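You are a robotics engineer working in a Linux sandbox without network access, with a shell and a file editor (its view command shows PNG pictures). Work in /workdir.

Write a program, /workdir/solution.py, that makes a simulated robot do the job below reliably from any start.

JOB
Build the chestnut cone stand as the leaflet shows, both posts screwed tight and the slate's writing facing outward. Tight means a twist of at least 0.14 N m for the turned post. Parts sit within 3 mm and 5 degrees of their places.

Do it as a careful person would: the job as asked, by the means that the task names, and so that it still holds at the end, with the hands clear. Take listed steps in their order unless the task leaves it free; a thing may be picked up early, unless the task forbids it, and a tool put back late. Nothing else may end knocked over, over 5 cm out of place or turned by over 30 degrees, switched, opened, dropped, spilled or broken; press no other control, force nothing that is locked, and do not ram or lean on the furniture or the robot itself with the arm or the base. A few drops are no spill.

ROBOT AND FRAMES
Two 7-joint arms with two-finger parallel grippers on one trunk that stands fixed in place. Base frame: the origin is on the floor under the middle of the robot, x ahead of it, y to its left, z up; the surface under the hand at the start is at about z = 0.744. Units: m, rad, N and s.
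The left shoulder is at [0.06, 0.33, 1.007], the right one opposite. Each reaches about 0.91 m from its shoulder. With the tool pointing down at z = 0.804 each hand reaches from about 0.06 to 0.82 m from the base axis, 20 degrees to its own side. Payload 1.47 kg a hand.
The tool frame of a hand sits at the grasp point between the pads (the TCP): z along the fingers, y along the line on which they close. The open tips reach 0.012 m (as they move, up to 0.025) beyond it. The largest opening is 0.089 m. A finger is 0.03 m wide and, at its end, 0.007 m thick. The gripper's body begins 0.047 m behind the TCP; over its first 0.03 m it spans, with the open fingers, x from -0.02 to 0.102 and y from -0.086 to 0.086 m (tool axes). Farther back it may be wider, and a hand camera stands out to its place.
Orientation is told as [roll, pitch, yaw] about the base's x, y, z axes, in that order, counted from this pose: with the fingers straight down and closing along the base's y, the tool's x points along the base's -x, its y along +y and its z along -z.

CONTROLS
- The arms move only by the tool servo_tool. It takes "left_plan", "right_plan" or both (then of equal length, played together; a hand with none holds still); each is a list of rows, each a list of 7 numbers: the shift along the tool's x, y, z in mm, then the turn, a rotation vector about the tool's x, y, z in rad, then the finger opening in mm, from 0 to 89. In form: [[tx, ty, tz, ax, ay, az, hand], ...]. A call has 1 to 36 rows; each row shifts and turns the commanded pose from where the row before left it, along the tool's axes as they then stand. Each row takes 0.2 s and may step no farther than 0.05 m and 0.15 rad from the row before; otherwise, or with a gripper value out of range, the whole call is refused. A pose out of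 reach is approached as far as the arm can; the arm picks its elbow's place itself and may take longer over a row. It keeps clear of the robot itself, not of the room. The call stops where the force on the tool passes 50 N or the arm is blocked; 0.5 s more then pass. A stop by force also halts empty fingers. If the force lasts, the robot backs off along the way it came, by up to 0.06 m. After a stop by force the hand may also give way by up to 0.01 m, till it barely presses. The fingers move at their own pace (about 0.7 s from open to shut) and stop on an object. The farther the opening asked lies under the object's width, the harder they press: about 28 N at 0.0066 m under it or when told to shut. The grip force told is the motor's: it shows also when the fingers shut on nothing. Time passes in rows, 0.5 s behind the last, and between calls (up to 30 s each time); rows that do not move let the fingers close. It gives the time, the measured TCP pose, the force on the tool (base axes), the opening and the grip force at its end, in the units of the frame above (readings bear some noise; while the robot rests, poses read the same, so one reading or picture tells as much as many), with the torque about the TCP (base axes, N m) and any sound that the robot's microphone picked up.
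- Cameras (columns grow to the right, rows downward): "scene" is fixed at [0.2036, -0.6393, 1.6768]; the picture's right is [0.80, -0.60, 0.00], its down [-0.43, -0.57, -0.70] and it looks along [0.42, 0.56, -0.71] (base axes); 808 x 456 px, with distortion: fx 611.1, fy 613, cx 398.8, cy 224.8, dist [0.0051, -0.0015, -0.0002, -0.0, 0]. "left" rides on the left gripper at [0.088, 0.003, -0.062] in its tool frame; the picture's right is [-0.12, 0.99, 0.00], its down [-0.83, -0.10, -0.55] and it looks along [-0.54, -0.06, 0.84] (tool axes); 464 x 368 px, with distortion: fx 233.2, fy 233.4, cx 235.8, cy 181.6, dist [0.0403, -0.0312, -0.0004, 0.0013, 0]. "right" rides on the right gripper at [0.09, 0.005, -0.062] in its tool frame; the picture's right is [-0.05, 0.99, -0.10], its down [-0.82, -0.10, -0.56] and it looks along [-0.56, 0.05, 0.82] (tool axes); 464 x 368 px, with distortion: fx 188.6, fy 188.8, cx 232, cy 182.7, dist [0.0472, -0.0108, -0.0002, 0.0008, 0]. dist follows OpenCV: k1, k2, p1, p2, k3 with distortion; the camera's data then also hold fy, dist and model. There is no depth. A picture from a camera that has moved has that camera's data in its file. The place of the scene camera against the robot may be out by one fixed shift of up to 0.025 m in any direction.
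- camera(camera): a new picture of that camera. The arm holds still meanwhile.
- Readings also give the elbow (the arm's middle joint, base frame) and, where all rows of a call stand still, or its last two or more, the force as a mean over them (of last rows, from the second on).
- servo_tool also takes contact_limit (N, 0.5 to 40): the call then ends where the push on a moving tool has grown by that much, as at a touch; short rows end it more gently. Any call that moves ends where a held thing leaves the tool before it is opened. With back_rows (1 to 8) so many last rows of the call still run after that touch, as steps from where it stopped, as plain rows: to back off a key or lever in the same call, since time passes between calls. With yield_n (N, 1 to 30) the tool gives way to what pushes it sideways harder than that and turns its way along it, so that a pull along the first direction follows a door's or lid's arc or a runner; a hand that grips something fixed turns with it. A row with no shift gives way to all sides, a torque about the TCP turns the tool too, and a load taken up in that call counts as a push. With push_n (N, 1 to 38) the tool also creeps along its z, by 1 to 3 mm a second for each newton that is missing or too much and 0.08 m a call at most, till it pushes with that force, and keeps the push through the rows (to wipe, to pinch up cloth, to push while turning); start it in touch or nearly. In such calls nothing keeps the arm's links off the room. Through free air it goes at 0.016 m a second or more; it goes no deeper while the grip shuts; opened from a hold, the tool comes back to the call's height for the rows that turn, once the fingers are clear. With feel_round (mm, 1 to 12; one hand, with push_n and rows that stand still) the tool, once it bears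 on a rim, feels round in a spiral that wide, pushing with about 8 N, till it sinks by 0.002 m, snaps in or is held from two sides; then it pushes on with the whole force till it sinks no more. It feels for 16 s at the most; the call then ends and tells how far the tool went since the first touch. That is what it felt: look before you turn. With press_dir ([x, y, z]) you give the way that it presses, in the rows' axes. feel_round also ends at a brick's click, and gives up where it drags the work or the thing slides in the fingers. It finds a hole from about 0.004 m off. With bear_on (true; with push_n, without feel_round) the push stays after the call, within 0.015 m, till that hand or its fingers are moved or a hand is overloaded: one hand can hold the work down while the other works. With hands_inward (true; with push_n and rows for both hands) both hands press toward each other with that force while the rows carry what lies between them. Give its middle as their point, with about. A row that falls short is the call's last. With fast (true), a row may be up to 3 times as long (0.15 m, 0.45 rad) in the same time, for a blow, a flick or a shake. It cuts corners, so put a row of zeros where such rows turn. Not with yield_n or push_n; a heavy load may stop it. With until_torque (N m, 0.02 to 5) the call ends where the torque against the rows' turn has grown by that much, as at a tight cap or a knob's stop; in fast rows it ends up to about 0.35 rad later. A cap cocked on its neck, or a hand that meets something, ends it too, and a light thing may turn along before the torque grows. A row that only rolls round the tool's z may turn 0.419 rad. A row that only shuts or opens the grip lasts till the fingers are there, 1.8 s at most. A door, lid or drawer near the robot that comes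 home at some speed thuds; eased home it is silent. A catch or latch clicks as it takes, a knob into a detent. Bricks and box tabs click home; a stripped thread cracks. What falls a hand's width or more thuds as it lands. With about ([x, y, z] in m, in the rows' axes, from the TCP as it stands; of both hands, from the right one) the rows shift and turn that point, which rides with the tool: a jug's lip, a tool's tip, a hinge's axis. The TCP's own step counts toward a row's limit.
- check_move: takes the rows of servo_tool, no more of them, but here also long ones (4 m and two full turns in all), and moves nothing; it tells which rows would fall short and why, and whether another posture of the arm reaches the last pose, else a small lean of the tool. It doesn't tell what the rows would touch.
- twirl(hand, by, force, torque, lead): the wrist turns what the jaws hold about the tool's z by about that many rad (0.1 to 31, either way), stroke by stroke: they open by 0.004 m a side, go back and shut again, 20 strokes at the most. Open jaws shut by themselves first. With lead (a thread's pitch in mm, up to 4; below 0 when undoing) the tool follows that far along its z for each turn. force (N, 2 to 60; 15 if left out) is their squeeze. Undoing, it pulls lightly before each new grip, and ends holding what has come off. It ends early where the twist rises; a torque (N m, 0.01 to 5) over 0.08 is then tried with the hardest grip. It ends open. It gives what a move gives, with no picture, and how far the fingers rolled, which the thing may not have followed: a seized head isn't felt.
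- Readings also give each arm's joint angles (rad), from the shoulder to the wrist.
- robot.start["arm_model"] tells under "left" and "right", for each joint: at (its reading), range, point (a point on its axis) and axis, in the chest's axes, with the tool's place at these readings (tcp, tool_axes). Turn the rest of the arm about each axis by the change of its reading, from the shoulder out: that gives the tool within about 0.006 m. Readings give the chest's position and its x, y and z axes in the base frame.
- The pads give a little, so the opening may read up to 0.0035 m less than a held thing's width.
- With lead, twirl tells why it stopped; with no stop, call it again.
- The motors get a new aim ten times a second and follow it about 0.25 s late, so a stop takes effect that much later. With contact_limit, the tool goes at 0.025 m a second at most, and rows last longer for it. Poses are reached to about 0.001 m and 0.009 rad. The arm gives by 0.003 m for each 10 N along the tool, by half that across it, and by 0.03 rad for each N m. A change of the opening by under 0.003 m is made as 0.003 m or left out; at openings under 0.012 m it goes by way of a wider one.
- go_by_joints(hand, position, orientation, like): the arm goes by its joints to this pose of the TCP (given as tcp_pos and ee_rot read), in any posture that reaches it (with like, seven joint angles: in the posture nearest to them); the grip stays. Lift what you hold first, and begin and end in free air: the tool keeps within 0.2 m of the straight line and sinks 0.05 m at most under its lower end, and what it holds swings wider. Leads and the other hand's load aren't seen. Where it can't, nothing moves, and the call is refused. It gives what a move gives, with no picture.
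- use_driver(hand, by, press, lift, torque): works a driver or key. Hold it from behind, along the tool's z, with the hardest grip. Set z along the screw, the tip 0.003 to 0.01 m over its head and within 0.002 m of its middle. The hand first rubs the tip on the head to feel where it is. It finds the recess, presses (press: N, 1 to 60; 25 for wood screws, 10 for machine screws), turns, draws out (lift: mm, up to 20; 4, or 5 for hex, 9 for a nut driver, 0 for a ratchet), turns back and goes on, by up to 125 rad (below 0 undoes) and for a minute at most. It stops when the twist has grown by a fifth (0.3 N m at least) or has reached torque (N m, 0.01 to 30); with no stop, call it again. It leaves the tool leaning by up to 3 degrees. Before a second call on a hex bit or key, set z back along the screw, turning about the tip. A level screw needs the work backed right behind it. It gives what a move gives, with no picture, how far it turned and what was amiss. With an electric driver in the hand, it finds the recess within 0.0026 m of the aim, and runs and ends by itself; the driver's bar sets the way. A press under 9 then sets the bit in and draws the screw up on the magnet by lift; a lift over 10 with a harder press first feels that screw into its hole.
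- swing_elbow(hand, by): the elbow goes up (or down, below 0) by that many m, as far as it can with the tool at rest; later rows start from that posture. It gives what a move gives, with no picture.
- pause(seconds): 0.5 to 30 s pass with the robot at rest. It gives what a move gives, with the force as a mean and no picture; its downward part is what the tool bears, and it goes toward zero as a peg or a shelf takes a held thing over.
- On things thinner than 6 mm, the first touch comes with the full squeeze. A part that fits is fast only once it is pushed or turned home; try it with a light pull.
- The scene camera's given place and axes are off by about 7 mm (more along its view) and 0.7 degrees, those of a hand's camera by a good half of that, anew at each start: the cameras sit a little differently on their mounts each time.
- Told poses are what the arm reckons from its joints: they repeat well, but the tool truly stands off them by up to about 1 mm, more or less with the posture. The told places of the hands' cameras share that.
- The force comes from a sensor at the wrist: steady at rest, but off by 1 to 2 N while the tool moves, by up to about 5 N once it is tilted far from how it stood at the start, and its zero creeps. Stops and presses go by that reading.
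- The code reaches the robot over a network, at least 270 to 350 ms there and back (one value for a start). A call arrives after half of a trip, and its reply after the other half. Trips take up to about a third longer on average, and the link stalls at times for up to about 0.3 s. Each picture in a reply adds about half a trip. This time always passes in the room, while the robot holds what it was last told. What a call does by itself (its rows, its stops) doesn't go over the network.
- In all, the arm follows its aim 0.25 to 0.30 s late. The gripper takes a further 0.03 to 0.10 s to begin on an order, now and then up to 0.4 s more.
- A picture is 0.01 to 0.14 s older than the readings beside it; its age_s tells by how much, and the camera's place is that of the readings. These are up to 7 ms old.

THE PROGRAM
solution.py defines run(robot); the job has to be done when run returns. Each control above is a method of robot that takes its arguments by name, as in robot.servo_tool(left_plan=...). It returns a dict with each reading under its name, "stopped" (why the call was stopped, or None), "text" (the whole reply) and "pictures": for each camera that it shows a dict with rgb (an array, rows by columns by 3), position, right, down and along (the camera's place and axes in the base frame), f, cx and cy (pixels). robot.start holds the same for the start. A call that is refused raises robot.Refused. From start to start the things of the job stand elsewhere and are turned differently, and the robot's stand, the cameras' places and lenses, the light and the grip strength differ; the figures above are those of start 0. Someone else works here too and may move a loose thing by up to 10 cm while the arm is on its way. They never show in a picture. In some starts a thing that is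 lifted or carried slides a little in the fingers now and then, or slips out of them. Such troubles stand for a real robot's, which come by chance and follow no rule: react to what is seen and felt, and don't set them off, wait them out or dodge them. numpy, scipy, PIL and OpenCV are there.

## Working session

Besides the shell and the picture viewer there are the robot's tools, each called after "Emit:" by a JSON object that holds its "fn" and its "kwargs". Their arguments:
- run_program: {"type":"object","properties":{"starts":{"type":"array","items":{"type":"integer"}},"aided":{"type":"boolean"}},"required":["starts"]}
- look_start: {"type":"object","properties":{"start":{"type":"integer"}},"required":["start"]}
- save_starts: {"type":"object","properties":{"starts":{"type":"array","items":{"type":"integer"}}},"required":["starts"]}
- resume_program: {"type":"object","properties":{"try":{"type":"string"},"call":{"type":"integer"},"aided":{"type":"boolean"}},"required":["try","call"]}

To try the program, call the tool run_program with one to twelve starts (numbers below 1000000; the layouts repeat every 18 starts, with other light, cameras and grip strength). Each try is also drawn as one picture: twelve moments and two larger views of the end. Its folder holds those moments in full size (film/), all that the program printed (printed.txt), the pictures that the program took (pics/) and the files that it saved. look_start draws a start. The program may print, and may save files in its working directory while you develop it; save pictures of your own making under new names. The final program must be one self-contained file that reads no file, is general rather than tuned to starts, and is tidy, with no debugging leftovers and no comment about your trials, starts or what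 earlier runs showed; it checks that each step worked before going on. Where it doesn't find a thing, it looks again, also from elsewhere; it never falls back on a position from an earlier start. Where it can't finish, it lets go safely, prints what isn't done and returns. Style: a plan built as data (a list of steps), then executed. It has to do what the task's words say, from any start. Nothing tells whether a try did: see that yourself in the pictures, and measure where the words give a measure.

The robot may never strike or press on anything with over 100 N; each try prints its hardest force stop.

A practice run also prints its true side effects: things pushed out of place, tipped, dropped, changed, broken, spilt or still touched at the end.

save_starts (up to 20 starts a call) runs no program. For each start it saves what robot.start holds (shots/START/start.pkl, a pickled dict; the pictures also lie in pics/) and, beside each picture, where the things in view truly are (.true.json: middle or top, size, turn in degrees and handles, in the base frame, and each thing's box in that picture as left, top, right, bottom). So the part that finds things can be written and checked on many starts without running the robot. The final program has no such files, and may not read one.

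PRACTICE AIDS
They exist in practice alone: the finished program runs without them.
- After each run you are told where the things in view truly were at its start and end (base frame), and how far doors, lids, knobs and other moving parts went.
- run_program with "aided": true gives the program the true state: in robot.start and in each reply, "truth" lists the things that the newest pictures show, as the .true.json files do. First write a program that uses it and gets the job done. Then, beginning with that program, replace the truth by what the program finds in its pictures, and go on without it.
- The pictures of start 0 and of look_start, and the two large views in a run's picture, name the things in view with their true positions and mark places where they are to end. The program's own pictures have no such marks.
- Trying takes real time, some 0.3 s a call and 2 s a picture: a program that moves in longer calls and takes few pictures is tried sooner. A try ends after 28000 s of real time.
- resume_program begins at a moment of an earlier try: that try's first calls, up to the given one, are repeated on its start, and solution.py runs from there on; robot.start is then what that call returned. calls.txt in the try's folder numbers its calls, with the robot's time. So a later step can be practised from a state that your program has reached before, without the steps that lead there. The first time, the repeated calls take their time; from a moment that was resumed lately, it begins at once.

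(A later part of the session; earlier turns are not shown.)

```bash
cd /workdir && ls && wc -l src/*.py && cat src/a_geometry.py src/b_things.py
```

```text
all.py
bak
dev
pics
runs
shots
solution.py
src
start0
  205 src/a_geometry.py
  258 src/b_things.py
  273 src/c_vision.py
  301 src/d_arm.py
  216 src/e_scene.py
  354 src/f_handling.py
  453 src/g_steps.py
 2060 total
"""Builds the chestnut cone stand: two posts screwed onto the foot, the rail, three cones, the slate.

The hand cameras find the parts by fitting their outlines, a planner chooses grasps and ways that keep
clear of everything else, and each step of the plan is checked before the next one begins.
Lengths are in mm, angles in rad, and a pose is a 4 x 4 matrix in the base frame.
"""
from collections import Counter, namedtuple
from contextlib import suppress
from itertools import islice, product

import cv2
import numpy as np
from numpy import pi, radians
from numpy.linalg import inv, norm
from scipy import ndimage
from scipy.spatial.distance import cdist
from scipy.spatial.transform import Rotation

X, Y, Z = 0, 1, 2
UP = np.array([0.0, 0.0, 1.0])
DOWN = np.diag([-1.0, 1.0, -1.0, 1.0])  # the tool with its fingers down, closing along y


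class Setback(Exception):
    """An action did not work; the step may be tried again."""


# ---------------------------------------------------------------- poses

def unit(v):
    return v / np.maximum(norm(v, axis=-1, keepdims=True), 1e-12)


def wrap(angle):
    return (angle + pi) % (2 * pi) - pi


def circle(count):
    """So many angles, spread evenly round a full turn."""
    return np.arange(count) * 2 * pi / count


def shift(x=0.0, y=0.0, z=0.0):
    pose = np.eye(4)
    pose[:3, 3] = x, y, z
    return pose


def spin(axis, angle, size=3):
    """Rotation matrices about a coordinate axis, one for each angle."""
    i, j = (axis + 1) % 3, (axis + 2) % 3
    out = np.zeros(np.shape(angle) + (size, size)) + np.eye(size)
    out[..., i, i] = out[..., j, j] = np.cos(angle)
    out[..., j, i] = np.sin(angle)
    out[..., i, j] = -out[..., j, i]
    return out


def turn(axis, angle):
    return spin(axis, angle, 4)


def frame(axes, origin):
    pose = np.zeros(np.shape(axes)[:-2] + (4, 4))
    pose[..., :3, :3], pose[..., :3, 3], pose[..., 3, 3] = axes, origin, 1
    return pose


def nudge(twist):
    """The pose for a shift and a rotation vector, given as six numbers."""
    return frame(Rotation.from_rotvec(twist[..., 3:]).as_matrix(), twist[..., :3])


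def twist_of(pose):
    return np.concatenate([pose[..., :3, 3], Rotation.from_matrix(pose[..., :3, :3]).as_rotvec()], -1)


def apart(a, b):
    """The distance and the angle between two poses."""
    twist = twist_of(inv(a) @ b)
    return norm(twist[..., :3], axis=-1), norm(twist[..., 3:], axis=-1)


def place(pose, points):
    """Points of a pose's own frame in its parent frame; the pose may be a stack of poses."""
    return np.asarray(points, float) @ np.swapaxes(pose[..., :3, :3], -1, -2) + pose[..., None, :3, 3]


def line(a, b, step, swing=0.12):
    """Evenly spaced poses that lead straight from a (left out) to b."""
    distance, angle = apart(a, b)
    count = int(max(distance / step, angle / swing)) + 1
    return a @ nudge(np.outer(np.arange(1, count + 1) / count, twist_of(inv(a) @ b)))


def grid(*axes):
    return np.array(list(product(*axes)), float)


# ---------------------------------------------------------------- the arm's shape

UPPER_ARM = np.array([52.5, 0.0, 293.0])
FOREARM = np.array([-77.5, 0.0, 342.5])
WRIST_TO_TOOL = np.array([-76.0, 0.0, 246.8])
JOINT_LOW = np.array([-2.0, -1.6, -2.2, 0.5, -2.95, 0.12, -2.98])  # elbow up, wrist never flipped
JOINT_HIGH = np.array([2.0, 1.95, 2.2, 2.9, 2.95, 2.7, 2.98])
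OPEN = 89.0
FINGER_HALF_WIDTH = 15.0


def tip_length(width):
    """How far the fingertips reach beyond the grasp point at this opening."""
    return np.sqrt(55.0 ** 2 - (width / 2 - 9) ** 2) - 29.7


def hand_balls(width):
    """The gripper with its camera as balls (x, y, z, radius) in the tool frame."""
    y, z = width / 2, tip_length(width)
    knuckle = np.array([[y - 9, z + 29.7], [z + 29.7, 9 - y]]) / 55  # along and across the bent outer link
    finger = np.vstack([
        grid([-11.5, -4, 4, 11.5], [y + 3.5], z - np.array([3.5, 11, 19, 27, 35]), [3.5]),
        grid([-4, 4], [y + 9], z - np.array([11, 19, 27, 35]), [4]),
        grid([-8, 8], [y + 9], [z - 45], [8]),
        grid([-7, 7], [y + 18], [z - 54], [8]),
        grid([-6, 6], [y + 26], [z - 62], [9]),
        grid([-7, 7], [y / 2 + 15], [z / 2 - 61], [10]),
        np.c_[[0, 0, 0], [[47, 16], [31, 9], [15, 4]] @ knuckle + [35, -92], [10, 11, 12]],
        [[2, 30, -66, 21], [2, 21, -90, 29], [0, 14, -115, 34]]])
    body = [[2, 0, -68, 22], [0, 0, -145, 41], [0, 0, -180, 45], [0, 0, -215, 45], [0, 0, -247, 50],
            [-38, 0, -98, 27], [-42, 0, -140, 27], [97, 0, -76, 27], [68, 0, -105, 14], [50, 0, -125, 14]]
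    return np.vstack([finger, finger * [1, -1, 1, 1], body])


class Kinematics:
    """Forward and inverse kinematics of one seven-joint arm."""

    def __init__(self, side):
        self.shoulder = np.array([60.0, 330.0 * side, 1007.0])
        self.signs = np.array([-side, 1, -side, 1, -side, 1, -side], float)

    def links(self, joints):
        """The frames of elbow, wrist and tool."""
        q = np.moveaxis(joints * self.signs, -1, 0)
        upper = spin(Z, q[0]) @ spin(Y, q[1]) @ spin(Z, q[2])
        fore = upper @ spin(Y, q[3])
        hand = fore @ spin(Z, q[4]) @ spin(Y, q[5])
        elbow = self.shoulder + upper @ UPPER_ARM
        wrist = elbow + fore @ FOREARM
        return frame(fore, elbow), frame(hand, wrist), frame(hand @ spin(Z, q[6] + pi), wrist + hand @ WRIST_TO_TOOL)

    def tool(self, joints):
        return self.links(joints)[2]

    def link_balls(self, joints):
        """Centres and radii of balls that cover forearm and wrist."""
        elbow, wrist, _ = self.links(joints)
        fore = place(elbow, [[0, 0, 0], [-60, 0, 50], [-77, 0, 120], [-77, 0, 190], [-77, 0, 265]])
        hand = place(wrist, [[0, -32, 0], [0, 32, 0], [-45, -32, 0], [-45, 32, 0]])
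        return np.concatenate([fore, hand], -2), np.array([85, 70, 52, 55, 65, 52, 52, 52, 52.0])

    def postures(self, pose):
        """Joint angles that reach a pose, sampled over the last joint."""
        q7 = np.linspace(-2.85, 2.85, 96)
        hand = pose[:3, :3] @ spin(Z, -pi - q7)
        wrist = pose[:3, 3] - hand @ WRIST_TO_TOOL - self.shoulder
        a, b = norm(UPPER_ARM), norm(FOREARM)
        cos4 = ((wrist ** 2).sum(1) - a * a - b * b) / (2 * a * b)
        if cos4.min() >= 1:
            return np.empty((0, 7))
        q4 = np.arccos(np.clip(cos4, -1, 1)) + np.arcsin(UPPER_ARM[X] / a) - np.arcsin(FOREARM[X] / b)
        in_fore, in_hand = spin(Y, -q4) @ UPPER_ARM + FOREARM, np.einsum('nji,nj->ni', hand, wrist)
        sin5 = -in_hand[:, Y] / in_fore[:, X]
        keep = np.flatnonzero((abs(cos4) < 1) & (abs(sin5) < 1))
        q5 = wrap(np.r_[np.arcsin(sin5[keep]), pi - np.arcsin(sin5[keep])])
        q7, hand, q4, in_fore, in_hand = (v[np.r_[keep, keep]] for v in (q7, hand, q4, in_fore, in_hand))
        q6 = wrap(np.arctan2(in_fore[:, X] * np.cos(q5), in_fore[:, Z]) - np.arctan2(in_hand[:, X], in_hand[:, Z]))
        upper = hand @ (spin(Y, q4) @ spin(Z, q5) @ spin(Y, q6)).swapaxes(1, 2)
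        q1, q3 = np.arctan2(upper[:, 1, 2], upper[:, 0, 2]), np.arctan2(upper[:, 2, 1], -upper[:, 2, 0])
        q2 = np.arccos(np.clip(upper[:, 2, 2], -1, 1))
        joints = np.r_[np.c_[q1, q2, q3, q4, q5, q6, q7],
                       np.c_[wrap(q1 + pi), -q2, wrap(q3 + pi), q4, q5, q6, q7]] * self.signs
        return joints[((joints > JOINT_LOW + 0.1) & (joints < JOINT_HIGH - 0.1)).all(1)]

    def track(self, joints, poses):
        """The postures that the servo takes along these poses, or None where it would not get through."""
        scale, path = np.array([1e-3] * 3 + [1] * 3), []
        for pose in poses:
            for _ in range(8):
                tools = self.tool(joints + np.vstack([np.zeros(7), 1e-5 * np.eye(7)]))
                twists = twist_of(inv(tools[0]) @ np.concatenate([tools[1:], pose[None]])) * scale
                if norm(twists[7]) < 3e-4:
                    break
                step = np.linalg.pinv(twists[:7].T * 1e5) @ twists[7]
                joints = joints + step * min(1, 0.15 / abs(step).max())
            else:
                return None
            path.append(joints)


def awkwardness(joints):
    """How far postures are from easy ones: elbow up and on its own side, no joint near its limit."""
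    room = np.minimum(joints - JOINT_LOW, JOINT_HIGH - joints)
    across = np.maximum(joints[..., 0] - 0.8, 0)
    return (joints ** 2) @ [0.1, 0, 0.5, 0, 0.03, 0, 0.01] + 5 * (np.maximum(0.45 - room, 0) ** 2).sum(-1) + 2 * across


# ---------------------------------------------------------------- shapes and outlines

WARM, DARK, STONE, YELLOW = range(4)  # tones: wood, paper or brass; slate or shadow; marble; brass


def box_distance(points, length, width, height):
    beyond = abs(points - [0, 0, height / 2]) - np.array([length, width, height]) / 2
    return norm(np.maximum(beyond, 0), axis=-1) + np.minimum(beyond.max(-1), 0)


def round_distance(points, low, high, low_radius, high_radius):
    radius = np.interp(points[..., Z], [low, high], [low_radius, high_radius])
    side = np.hypot(points[..., X], points[..., Y]) - radius
    end = abs(points[..., Z] - (low + high) / 2) - (high - low) / 2
    return np.hypot(np.maximum(side, 0), np.maximum(end, 0)) + np.minimum(np.maximum(side, end), 0)


def edge(points, tangents, outward, tone, shown):
    """Outline rows: a point, the edge's direction, the way out of the thing, its tone, and whether it shows."""
    rows = np.zeros((len(points), 11))
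    rows[:, :3], rows[:, 3:6], rows[:, 6:9], rows[:, 9], rows[:, 10] = points, tangents, outward, tone, shown
    return rows


def box_outline(eye, sizes, tone, origin=(0, 0, 0), top_face=False):
    """The silhouette of a box that stands on its origin, or else the rim of its top."""
    half, rows = np.array(sizes) / 2, []
    for along, a, b in product((X, Y, Z), (-1, 1), (-1, 1)):
        first, second = a * np.eye(3)[(along + 1) % 3], b * np.eye(3)[(along + 2) % 3]
        count = max(4, int(sizes[along] ** 0.55))
        points = origin + half * (UP + first + second + np.outer(np.linspace(-1, 1, count + 2)[1:-1], np.eye(3)[along]))
        shown = (first + second)[Z] > 0 if top_face else ((eye - points) @ first) * ((eye - points) @ second) < 0
        rows.append(edge(points, np.eye(3)[along], first + second, tone, shown))
    return np.vstack(rows)


def ring_outline(centre, radius, count, side=1):
    """A level circle that is warm inside (side 1) or outside (side -1)."""
    out = spin(Z, circle(count))[:, :, X]
    return edge(centre + radius * out, np.cross(UP, out), side * out, WARM, True)


def round_outline(eye, low, high, low_radius, high_radius, count, ends=()):
    """The silhouette of a tapered rod, with that of its lower (-1) or upper (1) end."""
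    slope, rows = (high_radius - low_radius) / (high - low), []
    height = np.linspace(low, high, count + 2)[1:-1]
    radius = low_radius + slope * (height - low)
    spread = np.arccos(np.clip((low_radius + slope * (eye[Z] - low)) / max(np.hypot(*eye[:2]), 1e-6), -1, 1))
    for side in (-1, 1):
        out = spin(Z, np.arctan2(eye[Y], eye[X]) + side * spread)[:, X]
        rows.append(edge(np.outer(radius, out) + np.outer(height, UP), UP + slope * out, out, WARM, 0 < spread < pi))
    for end in ends:
        ring = ring_outline(UP * high, high_radius, 28) if end > 0 else ring_outline(UP * low, low_radius, 28)
        sight, wall = eye - ring[:, :3], ring[:, 6:9] - slope * UP
        ring[:, 10] = (sight * wall).sum(1) * sight[:, Z] * end < 0
        ring[:, 6:9] = wall + end * UP
        rows.append(ring)
    return np.vstack(rows)


# ---------------------------------------------------------------- the things on the table

CELL = 4.0
TABLE_X, TABLE_Y = np.arange(240, 1041, CELL), np.arange(-720, 721, CELL)  # where the parts are looked for


class Thing:
    """A thing with a pose. Its shape is given at nominal size; all parts of a kit share one scale."""
    tone = WARM
    soft = False
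    press = 3.0  # N; the push at which it counts as touching down
    rests = [np.eye(4)]  # how it can lie on the table
    middle = np.zeros(3)
    seats = []  # where things of this kind belong, in the foot's frame
    play_in_hand = (1, 0.3, 1.5, 0.003, 0.006, 0.003)  # how far it may lie otherwise in the fingers than it was gripped

    def __init__(self, scale):
        self.scale = scale
        self.base, self.seat = None, np.eye(4)  # the thing that it is fitted to, if any, and its pose on that

    @property
    def pose(self):
        return self.base.pose @ self.sized(self.seat) if self.base else self.seat

    @pose.setter
    def pose(self, pose):
        self.base, self.seat = None, pose

    def sized(self, pose):
        return frame(pose[:3, :3], pose[:3, 3] * self.scale)

    def point(self, x, y, z):
        return place(self.pose, [np.array([x, y, z]) * self.scale])[0]

    @property
    def centre(self):
        return self.point(*self.middle)

    def distance(self, points):
        return self.scale * self.solid((points - self.pose[:3, 3]) @ (self.pose[:3, :3] / self.scale))

    def probes(self, rest):
        """Rows (x, y, z, tone, weight) that tell where the resting thing is (weight > 0) and is not."""
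        level = place(rest, [self.middle])[0, Z]
        points = grid(np.arange(-180, 181, 4), np.arange(-60, 61, 4), [level])
        depth = self.solid(place(inv(rest), points))
        groups = [(points[depth < -2], 1), (points[(depth > 4) & (depth < 9)], -1)]
        picked = [(group[np.linspace(0, len(group) - 1, 47).astype(int)], sign) for group, sign in groups]
        return np.vstack([np.c_[group, np.tile([self.tone, sign / 47], (47, 1))] for group, sign in picked])


class Foot(Thing):
    name = 'foot'
    tone = STONE
    middle = np.array([0, 0, 24.0])

    def solid(self, p):
        studs = round_distance(np.stack([abs(p[..., X]) - 145, p[..., Y] - 15, p[..., Z]], -1), 24, 32, 3, 3)
        return np.minimum(box_distance(p, 340, 115, 24), studs)

    def outline(self, eye):
        return np.vstack([box_outline(eye, (340, 115, 24), STONE, top_face=True)]
                         + [ring_outline([x, 15, 24], 11.5, 16) for x in (-80, 0, 80)])

    def probes(self, rest):
        return np.vstack([grid([-84, -76, -4, 4, 76, 84], [11, 19], [24], [WARM], [0.4 / 12]),
                          grid(range(-56, 57, 16), [-40], [24], [DARK], [0.1 / 8]),
                          grid(range(-150, 151, 50), [-48, -15, 46], [24], [STONE], [0.5 / 21]),
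                          grid(range(-150, 151, 60), [-75, 75], [24], [STONE], [-0.4 / 12]),
                          grid([-192, 192], [-30, 30], [24], [STONE], [-0.1 / 4])])


class Post(Thing):
    """Its origin is at the brass end, and z leads to the peg."""
    name = 'post'
    middle = np.array([0, 0, 50.0])
    seats = [shift(x, 15, 24) for x in (-145, 145)]
    play_in_hand = (0.3, 0.2, 1.5, 0.002, 0.003, 0.002)
    rests = [shift(-50, 0, 12.8) @ turn(Y, radians(90.6)), np.eye(4)]
    balls = np.vstack([grid([0], [0], range(10, 80, 13), [14]), [0, 0, 97, 7]])

    def solid(self, p):
        return np.minimum(round_distance(p, 0, 85, 12.5, 12), round_distance(p, 80, 103, 5, 5))

    def outline(self, eye):
        rows = [round_outline(eye, 0, 12, 12.9, 12.9, 3, [-1]), round_outline(eye, 27, 42, 11, 11.7, 3),
                round_outline(eye, 42, 83.6, 11.7, 11.6, 10, [1]), round_outline(eye, 91, 101, 5.2, 4.6, 3)]
        peg_stands_out = np.hypot(*eye[:2]) > 1.1 * abs(eye[Z] - 95)
        return np.vstack(rows if peg_stands_out else rows[:-1])

    def probes(self, rest):
        ends = place(rest, grid([0], [-4, 4], [4, 8, 83, 95]))
        ends[:, Z] = ends[:, Z].mean()
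        return np.vstack([super().probes(rest), np.c_[ends, [YELLOW] * 8, [0.15, 0.15, -0.15, -0.15] * 2]])


class Rail(Thing):
    name = 'rail'
    press = 10.0
    middle = np.array([0, 0, 6.0])
    seats = [shift(0, 15, 109)]
    play_in_hand = (1.5, 0.7, 2, 0.01, 0.02, 0.005)
    balls = grid(np.linspace(-158, 158, 15), [-22, 22], [6], [9])

    def solid(self, p):
        hole = np.hypot(p[..., X] - 80 * np.clip(np.round(p[..., X] / 80), -1, 1), p[..., Y])
        return np.maximum(box_distance(p, 330, 58, 12), 22.7 - hole)

    def outline(self, eye):
        rows = [box_outline(eye, (330, 58, 12), WARM)]
        for x, face in product((-80, 0, 80), (-1, 1)):
            ring = ring_outline([x, 0, 6 + 6 * face], 22.7, 16, -1)
            sight = eye - ring[:, :3]
            through = ring[:, :3] - sight * (12 * face / sight[:, [Z]])
            ring[:, 10] = np.hypot(through[:, X] - x, through[:, Y]) < 22.7
            rows.append(ring)
        return np.vstack(rows)


class Cone(Thing):
    """Its origin is at the tip, and z leads to the mouth."""
    name = 'cone'
    soft = True
    middle = np.array([0, 0, 100.0])
    seats = [shift(x, 15, 17) for x in (-80, 0, 80)]
    rests = [shift(-100, 0, 1.5) @ turn(Y, radians(80.2))]
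    balls = np.array([[0, 0, z, 3 + 0.18 * z] for z in (2, 12, 25, 42, 62, 85, 112, 140, 150)])

    @staticmethod
    def radius(height):
        return np.interp(height, [0, 160], [2, 30])

    def solid(self, p):
        return round_distance(p, 0, 160, 2, 30)

    def outline(self, eye):
        return round_outline(eye, 0, 160, 2.4, 29.7, 24, [1])


class Slate(Thing):
    """Its origin is in the middle of its lower edge; once it is read, the writing is on the side of -y."""
    name = 'slate'
    tone = DARK
    middle = np.array([0, 0, 30.0])
    seats = [shift(0, -40, 15)]
    rests = [shift(0, 30, 3.5) @ turn(X, pi / 2), np.eye(4)]
    balls = grid(np.linspace(-60, 60, 7), [0], [5, 30, 55], [8])

    def solid(self, p):
        return box_distance(p, 130, 7, 60)

    def outline(self, eye):
        return box_outline(eye, (130, 7, 60), DARK)

    def probes(self, rest):
        rows = np.vstack([grid(range(-56, 57, 16), [0], [8, 52], [DARK], [1 / 16]),
                          grid([-75, 75], [0], [8, 52], [DARK], [-0.6 / 4]),
                          grid(range(-48, 49, 32), [0], [-10, 70], [DARK], [-0.4 / 8])])
        return np.c_[place(rest, rows[:, :3]).round(1), rows[:, 3:]]


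class Holder(Thing):
    name = 'slate holder'
    middle = np.array([0, 0, 8.0])
    groove = shift(z=6)

    def solid(self, p):
        return box_distance(p, 150, 50, 16)

    def outline(self, eye):
        return box_outline(eye, (150, 50, 16), WARM)

    def probes(self, rest):
        """The holder is looked for with the slate in it."""
        return np.vstack([super().probes(rest), grid(range(-54, 55, 12), [0], [40], [DARK], [0.06])])


class Room:
    """What the arms keep off besides the parts: the table, whatever stands behind them, the robot's trunk."""

    def __init__(self):
        self.table = 744.0
        self.front = np.full(len(TABLE_Y), TABLE_X[0])  # for each y, from where to where the table top was seen
        self.back = np.full(len(TABLE_Y), 820.0)

    def distance(self, points):
        x, y, height = points[..., X], points[..., Y], points[..., Z] - self.table
        behind = np.maximum(np.interp(y, TABLE_Y, self.back) + 0.25 * height - x, height - 300)
        trunk = np.maximum(np.hypot(x - 60, abs(y) - 330) - 120, height - 450)
        return np.minimum.reduce([height + 4, behind, trunk, np.hypot(x + 40, y) - 100])


def gap(obstacles, centres, radii):
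    """The least distance from each set of balls to the obstacles."""
    far = np.full(centres.shape[:-2], 1e3)
    return np.min([far] + [(obstacle.distance(centres) - radii).min(-1) for obstacle in obstacles], 0)
```

```bash
cd /workdir && cat src/c_vision.py
```

```text
# ---------------------------------------------------------------- seeing

def camera_pose(picture):
    axes = Rotation.from_matrix(np.c_[picture['right'], picture['down'], picture['along']]).as_matrix()
    return frame(axes, 1000 * np.array(picture['position']))


def sample(image, pixels):
    """Reads an image at an array of (column, row) places."""
    spots = np.float32(pixels).reshape(len(pixels), -1, 2)
    return cv2.remap(image, spots, None, cv2.INTER_LINEAR).reshape(pixels.shape[:-1] + image.shape[2:])


class Camera:
    """A hand camera: how it sits on the tool, how that is to be corrected, and the table's colour in it."""

    def __init__(self, picture, tool):
        self.gaze = inv(tool) @ camera_pose(picture) @ turn(X, radians(13))  # the middle of the part without fingers
        self.correction = np.eye(4)
        self.tint = None


class View:
    """One picture as maps of the tones, with the arms' balls as a screen in front of it."""

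    def __init__(self, picture, camera, centres, radii):
        self.camera, self.told = camera, camera_pose(picture)
        self.focal, self.axis = np.array([picture['f'], picture['fy']]), np.array([picture['cx'], picture['cy']])
        self.distortion = picture['dist']
        rgb = cv2.GaussianBlur(np.float32(picture['rgb']), (0, 0), 0.6) + 0.1
        if camera.tint is None:
            camera.tint = np.median((rgb / rgb.mean(2, keepdims=True))[40:230, 80:-80], (0, 1))
        self.rgb = rgb / camera.tint
        red, green, blue = cv2.split(self.rgb)
        self.warmth = (red - blue) / (red + blue + 15)
        self.light = self.rgb.max(2) / np.percentile(self.rgb, 60).astype(np.float32)
        warm = np.clip((self.warmth - 0.09) / 0.12, 0, 1)
        self.tones = np.dstack([warm, np.clip((0.8 - self.light) / 0.2, 0, 1) * (1 - warm),
                                np.clip((self.warmth - 0.015) / 0.03, 0, 1) * (1 - warm),
                                np.clip((green - blue) / np.maximum(red - blue, 1) - 0.3, 0, 1) * warm])
        self.screen = np.zeros(warm.shape, np.float32)
        self.screen[4:-4, 4:-4] = 1e4
        pixels, depth = self.project(centres)
        stretch = norm(centres - self.eye, axis=1) / np.maximum(depth, 1)
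        for i in np.argsort(-depth):
            if depth[i] > radii[i] + 10 and stretch[i] < 2:
                size, (u, v) = 2 * self.focal[0] * (radii[i] + 2) / depth[i] + 5, pixels[i] - self.axis
                shape = (pixels[i].tolist(), (size * stretch[i], size), np.degrees(np.arctan2(v, u)))
                cv2.ellipse(self.screen, shape, float(depth[i] - radii[i]), -1)

    @property
    def eye(self):
        return (self.told @ self.camera.correction)[:3, 3]

    def project(self, points):
        """Pixels and depths of points."""
        pose = self.told @ self.camera.correction
        local = (points - pose[:3, 3]) @ pose[:3, :3]
        flat = local[..., :2] / np.maximum(local[..., 2:], 1)
        k1, k2, p1, p2, _ = self.distortion
        square = np.minimum((flat ** 2).sum(-1, keepdims=True), 2.5)
        gain = 1 + k1 * square + k2 * square ** 2 + 2 * np.clip(flat, -2, 2) @ [[p2], [p1]]
        return (flat * gain + square * [p2, p1]) * self.focal + self.axis, local[..., Z]

    def shows(self, points):
        """Which points lie in the picture and are not behind an arm."""
        pixels, depth = self.project(points)
        return (depth > 30) & (depth < sample(self.screen, np.round(pixels)))

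    def zoom(self, thing):
        """Pixels to the mm at a thing's distance."""
        return self.focal[0] / max(norm(thing.centre - self.eye), 100)

    def outline(self, thing):
        rows = thing.outline(place(inv(thing.pose), [self.eye])[0] / thing.scale)
        return rows[rows[:, 10] > 0]

    def pixels(self, thing, points):
        return self.project(place(thing.pose, np.asarray(points) * thing.scale))[0]

    def crossings(self, thing, rows):
        """The pixels of outline rows, and the directions in the picture that lead out of the thing there."""
        pixels = self.pixels(thing, rows[:, :3])
        along, out = (self.pixels(thing, rows[:, :3] + 0.1 * way) - pixels for way in (rows[:, 3:6], rows[:, 6:9]))
        across = unit(along) @ [[0, 1], [-1, 0]]
        return pixels, across * np.sign((across * out).sum(1, keepdims=True))

    def match(self, thing, others, reach):
        """Looks across the thing's outline, so many pixels each way, for the edges that belong to it."""
        rows = self.outline(thing)
        points = place(thing.pose, rows[:, :3] * thing.scale)
        keep = self.shows(points) if len(rows) else np.zeros(0, bool)
        if keep.any():
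            others = [other for other in others if other is not thing and other.distance(thing.centre) < 260]
            sight = unit(self.eye - points)
            keep &= ~meets(others, points, sight)
            keep &= ~meets([other for other in others if other.tone == thing.tone], points, -sight)
        if not keep.any():
            return None
        rows, tone = rows[keep], rows[keep, 9].astype(int)
        pixels, across = self.crossings(thing, rows)
        steps = np.arange(-reach - 2, reach + 2.1, 0.5)
        strength = self.edge_strength(pixels[:, None] + across[:, None] * steps[:, None], tone)
        offset, peak = nearest_peak(strength, steps[2:-2], reach)
        return Match(rows[:, :3], tone, pixels + across * offset[:, None], across, offset, peak > 0.3)

    def edge_strength(self, lines, tone):
        """Along lines that lead out of a thing: how much each place looks like the end of its tone."""
        def fall(values):
            return cv2.GaussianBlur(values[:, :-4] - values[:, 4:], (5, 1), 0.8)
        tones, light = sample(self.tones, lines), sample(self.light, lines)
        stone = np.hypot(4 * fall(np.log(light + 0.05)), 20 * fall(np.minimum(sample(self.warmth, lines), 0.08)))
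        dark = -3 * fall(light) * (tones[:, :-4, DARK] > 0.2)
        return np.choose(tone[:, None], [fall(tones[..., WARM]), dark, stone])


Match = namedtuple('Match', 'points tone pixels across offset found')


def nearest_peak(strength, steps, reach):
    """For each row, the place and height of a strong peak near the middle."""
    rows = np.arange(len(strength))
    at = (strength * np.exp(-0.5 * (steps / reach) ** 2)).argmax(1)
    for _ in range(3):
        at = np.clip(at, 1, len(steps) - 2)
        before, peak, after = around = strength[rows, at + np.array([[-1], [0], [1]])]
        fine = steps[at] + 0.25 * np.clip((after - before) / np.maximum(2 * peak - before - after, 1e-6), -1, 1)
        at += around.argmax(0) - 1
    return fine, peak


def meets(things, points, directions):
    """Which rays run into one of the things within a hand's length."""
    length, hit = np.full(len(points), 1.0), np.zeros(len(points), bool)
    for _ in range(12 if things else 0):
        free = np.min([thing.distance(points + length[:, None] * directions) for thing in things], 0)
        hit |= free < 0.5 + 0.01 * length
        length = np.minimum(length + np.maximum(free, 4), 170)
    return hit


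def adjust(update, spread, things, views, others, reaches, slack=1.0):
    """Finds the numbers with which update() lays the things' outlines on the edges in the views.

    More numbers take up how far blur lets each tone swell and, as slack allows, how far each view is off.
    """
    def misfit(trial):
        update(trial[:count] * spread)
        swell, errors = 0.2 * trial[count:count + 3], dict(zip(views, trial[count + 3:].reshape(-1, 3)))
        misses = [np.zeros(0)]
        for view, thing, m in matches:
            error = slack * errors[view] * np.hypot([0.3, 0.3, 0.2], view.zoom(thing) * np.array([0.6, 0.6, 0.3]))
            miss = ((view.pixels(thing, m.points) + error[:2] - m.pixels) * m.across).sum(1) + swell[m.tone] + error[2]
            misses.append(miss[m.found] / max(slack * view.zoom(thing), 1))
        return np.concatenate(misses)
    count = len(spread)
    numbers = np.zeros(count + 3 + 3 * len(views))
    identity = np.eye(len(numbers))
    for reach in reaches:
        matches = [(view, thing, m) for view, thing in product(views, things) if (m := view.match(thing, others, reach))]
        miss, step = misfit(numbers), 0 * numbers
        slopes = np.array([misfit(numbers + 1e-3 * row) - miss for row in identity]) * 1e3
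        for _ in range(5):
            weighted = slopes / (0.25 + ((miss + step @ slopes) / reach) ** 2) / (1 + slack)
            step = -np.linalg.solve(weighted @ slopes.T + identity, weighted @ miss + numbers)
        numbers = numbers + step
        update(numbers[:count] * spread)


def fit(thing, views, others, spread=(8, 8, 0, 0, 0, 0.1), pivot=None, reaches=(9, 6, 3, 2, 1.5)):
    """Moves a thing onto its outline; spread tells how free it is to shift along and turn about the pivot's axes."""
    pivot, free = shift(*thing.centre) if pivot is None else pivot, np.flatnonzero(spread)
    start = inv(pivot) @ thing.pose

    def update(numbers):
        thing.pose = pivot @ nudge(numbers @ np.eye(6)[free]) @ start
    riders = [other for other in others if other.base is thing and isinstance(thing, Holder)]
    adjust(update, np.array(spread)[free], [thing] + riders, views, others, reaches)
    return agreement(thing, views, others)


def agreement(thing, views, others, within=1.6):
    """The share of the thing's outline that is found where it should be, and how many points were looked at."""
    hits = count = 0
    for view in views:
        limit = within * max(0.7 * view.zoom(thing), 1)
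        if match := view.match(thing, others, limit + 1):
            hits, count = hits + (match.found & (abs(match.offset) < limit)).sum(), count + len(match.found)
    return hits / (count + 2), count


def support(thing, poses, views):
    """For each of many poses near the thing's own, how many points of its outline would lie on edges."""
    total = 0
    for view in views:
        rows = view.outline(thing)
        across = view.crossings(thing, rows)[1] * max(1.5 * view.zoom(thing), 2)
        points = place(poses, rows[:, :3] * thing.scale)
        pixels = view.project(points)[0]
        inside, outside = (sample(view.tones, pixels + side * across)[..., thing.tone] for side in (-1, 1))
        total = total + np.where(view.shows(points), inside - 0.7 * outside, 0.5).sum(1)
    return total


def from_above(views, layers, height, masks=None):
    """Lays pictures on the level plane at this height; steep, near views count most. Gives sums and weights."""
    points = np.stack(np.meshgrid(TABLE_X, TABLE_Y, height, indexing='ij'), -1)[:, :, 0]
    total = weights = 0
    for i, (view, layer) in enumerate(zip(views, layers)):
        pixels, length = view.project(points)[0], norm(view.eye - points, axis=-1)
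        weight = view.shows(points) * ((view.eye[Z] - height) / length) ** 6 * (400 / length) ** 2
        weight = np.float32(weight * (sample(masks[i], pixels) if masks else 1))[..., None]
        total, weights = total + weight * np.atleast_3d(sample(layer, pixels)), weights + weight
    return total, weights


def table_extent(views, level):
    """For each y, the least and the greatest x at which the bare table top shows."""
    layers = [np.float32((view.warmth < 0.025) & (view.light > 0.3)) for view in views]
    total, weights = from_above(views, layers, level)
    labels = ndimage.label(ndimage.binary_opening((total > 0.5 * weights + 1e-4)[..., 0], np.ones((4, 4))))[0]
    bare = labels == 1 + np.bincount(labels.ravel(), minlength=2)[1:].argmax()
    limits = [np.where(bare, sign * TABLE_X[:, None], sign * 600).max(0) for sign in (-1, 1)]
    front, back = [ndimage.minimum_filter1d(ndimage.maximum_filter1d(limit, 41), 51) for limit in limits]
    return -front, back


def unexplained(view, known):
    """A mask of the picture without the known things."""
    mask = np.ones(view.light.shape, np.float32)
    for thing in known:
        pixels, depth = view.project(place(thing.pose, view.outline(thing)[:, :3] * thing.scale))
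        if len(depth) and depth.min() > 30 and thing.tone != STONE:
            cv2.fillConvexPoly(mask, cv2.convexHull(np.int32(pixels)), 0)
    return cv2.erode(mask, np.ones((5, 5)))


def guesses(thing, rest, level, views, known, back, count=3):
    """The likeliest poses of a thing that rests on a level, as pairs of score and pose."""
    probes, pad = thing.probes(rest), 60
    masks, maps = [unexplained(view, known) for view in views], {}
    for height in set(probes[:, Z]):
        total, weights = from_above(views, [view.tones for view in views], level + height * thing.scale, masks)
        tones = (total + 0.3 * 0.002) / (weights + 0.002)
        maps[height] = [np.pad(tones[..., tone], pad) for tone in (WARM, DARK, STONE, YELLOW)]
    found, rows, columns = [], len(TABLE_X), len(TABLE_Y)
    for yaw in circle(90):
        score = np.float32(TABLE_X[:, None] > back) * -1
        cells = np.round(place(turn(Z, yaw), probes[:, :3] * thing.scale) / CELL).astype(int) + pad
        for (i, j, _), (_, _, height, tone, weight) in zip(cells, probes.tolist()):
            score += weight * maps[height][int(tone)][i:i + rows, j:j + columns]
        i, j = np.unravel_index(score.argmax(), score.shape)
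        found.append((score[i, j], shift(TABLE_X[i], TABLE_Y[j], level) @ turn(Z, yaw) @ thing.sized(rest)))
    best = []
    for score, pose in sorted(found, key=lambda guess: -guess[0]):
        if len(best) < count and all(np.hypot(*apart(pose, other) / np.array([80, 0.8])) > 1 for _, other in best):
            best.append((score, pose))
    return best


def calibrate(foot, views, others):
    """Fits the foot's pose and scale together with the cameras' seats on their hands."""
    cameras = list({view.camera: None for view in views})
    pose, scale, seats = foot.pose, foot.scale, [camera.correction for camera in cameras]

    def update(numbers):
        foot.pose, foot.scale = shift(*numbers[:3]) @ pose @ turn(Z, numbers[3]), scale + numbers[4]
        for camera, seat, twist in zip(cameras, seats, numbers[5:].reshape(-1, 6)):
            camera.correction = seat @ nudge(twist)
    spread = np.array([20, 20, 20, 0.1, 0.1] + [6, 6, 6, 0.012, 0.012, 0.012] * len(cameras))
    adjust(update, spread, [foot], views, others, (12, 9, 6, 4, 2, 1.5, 1.5), slack=0)
```

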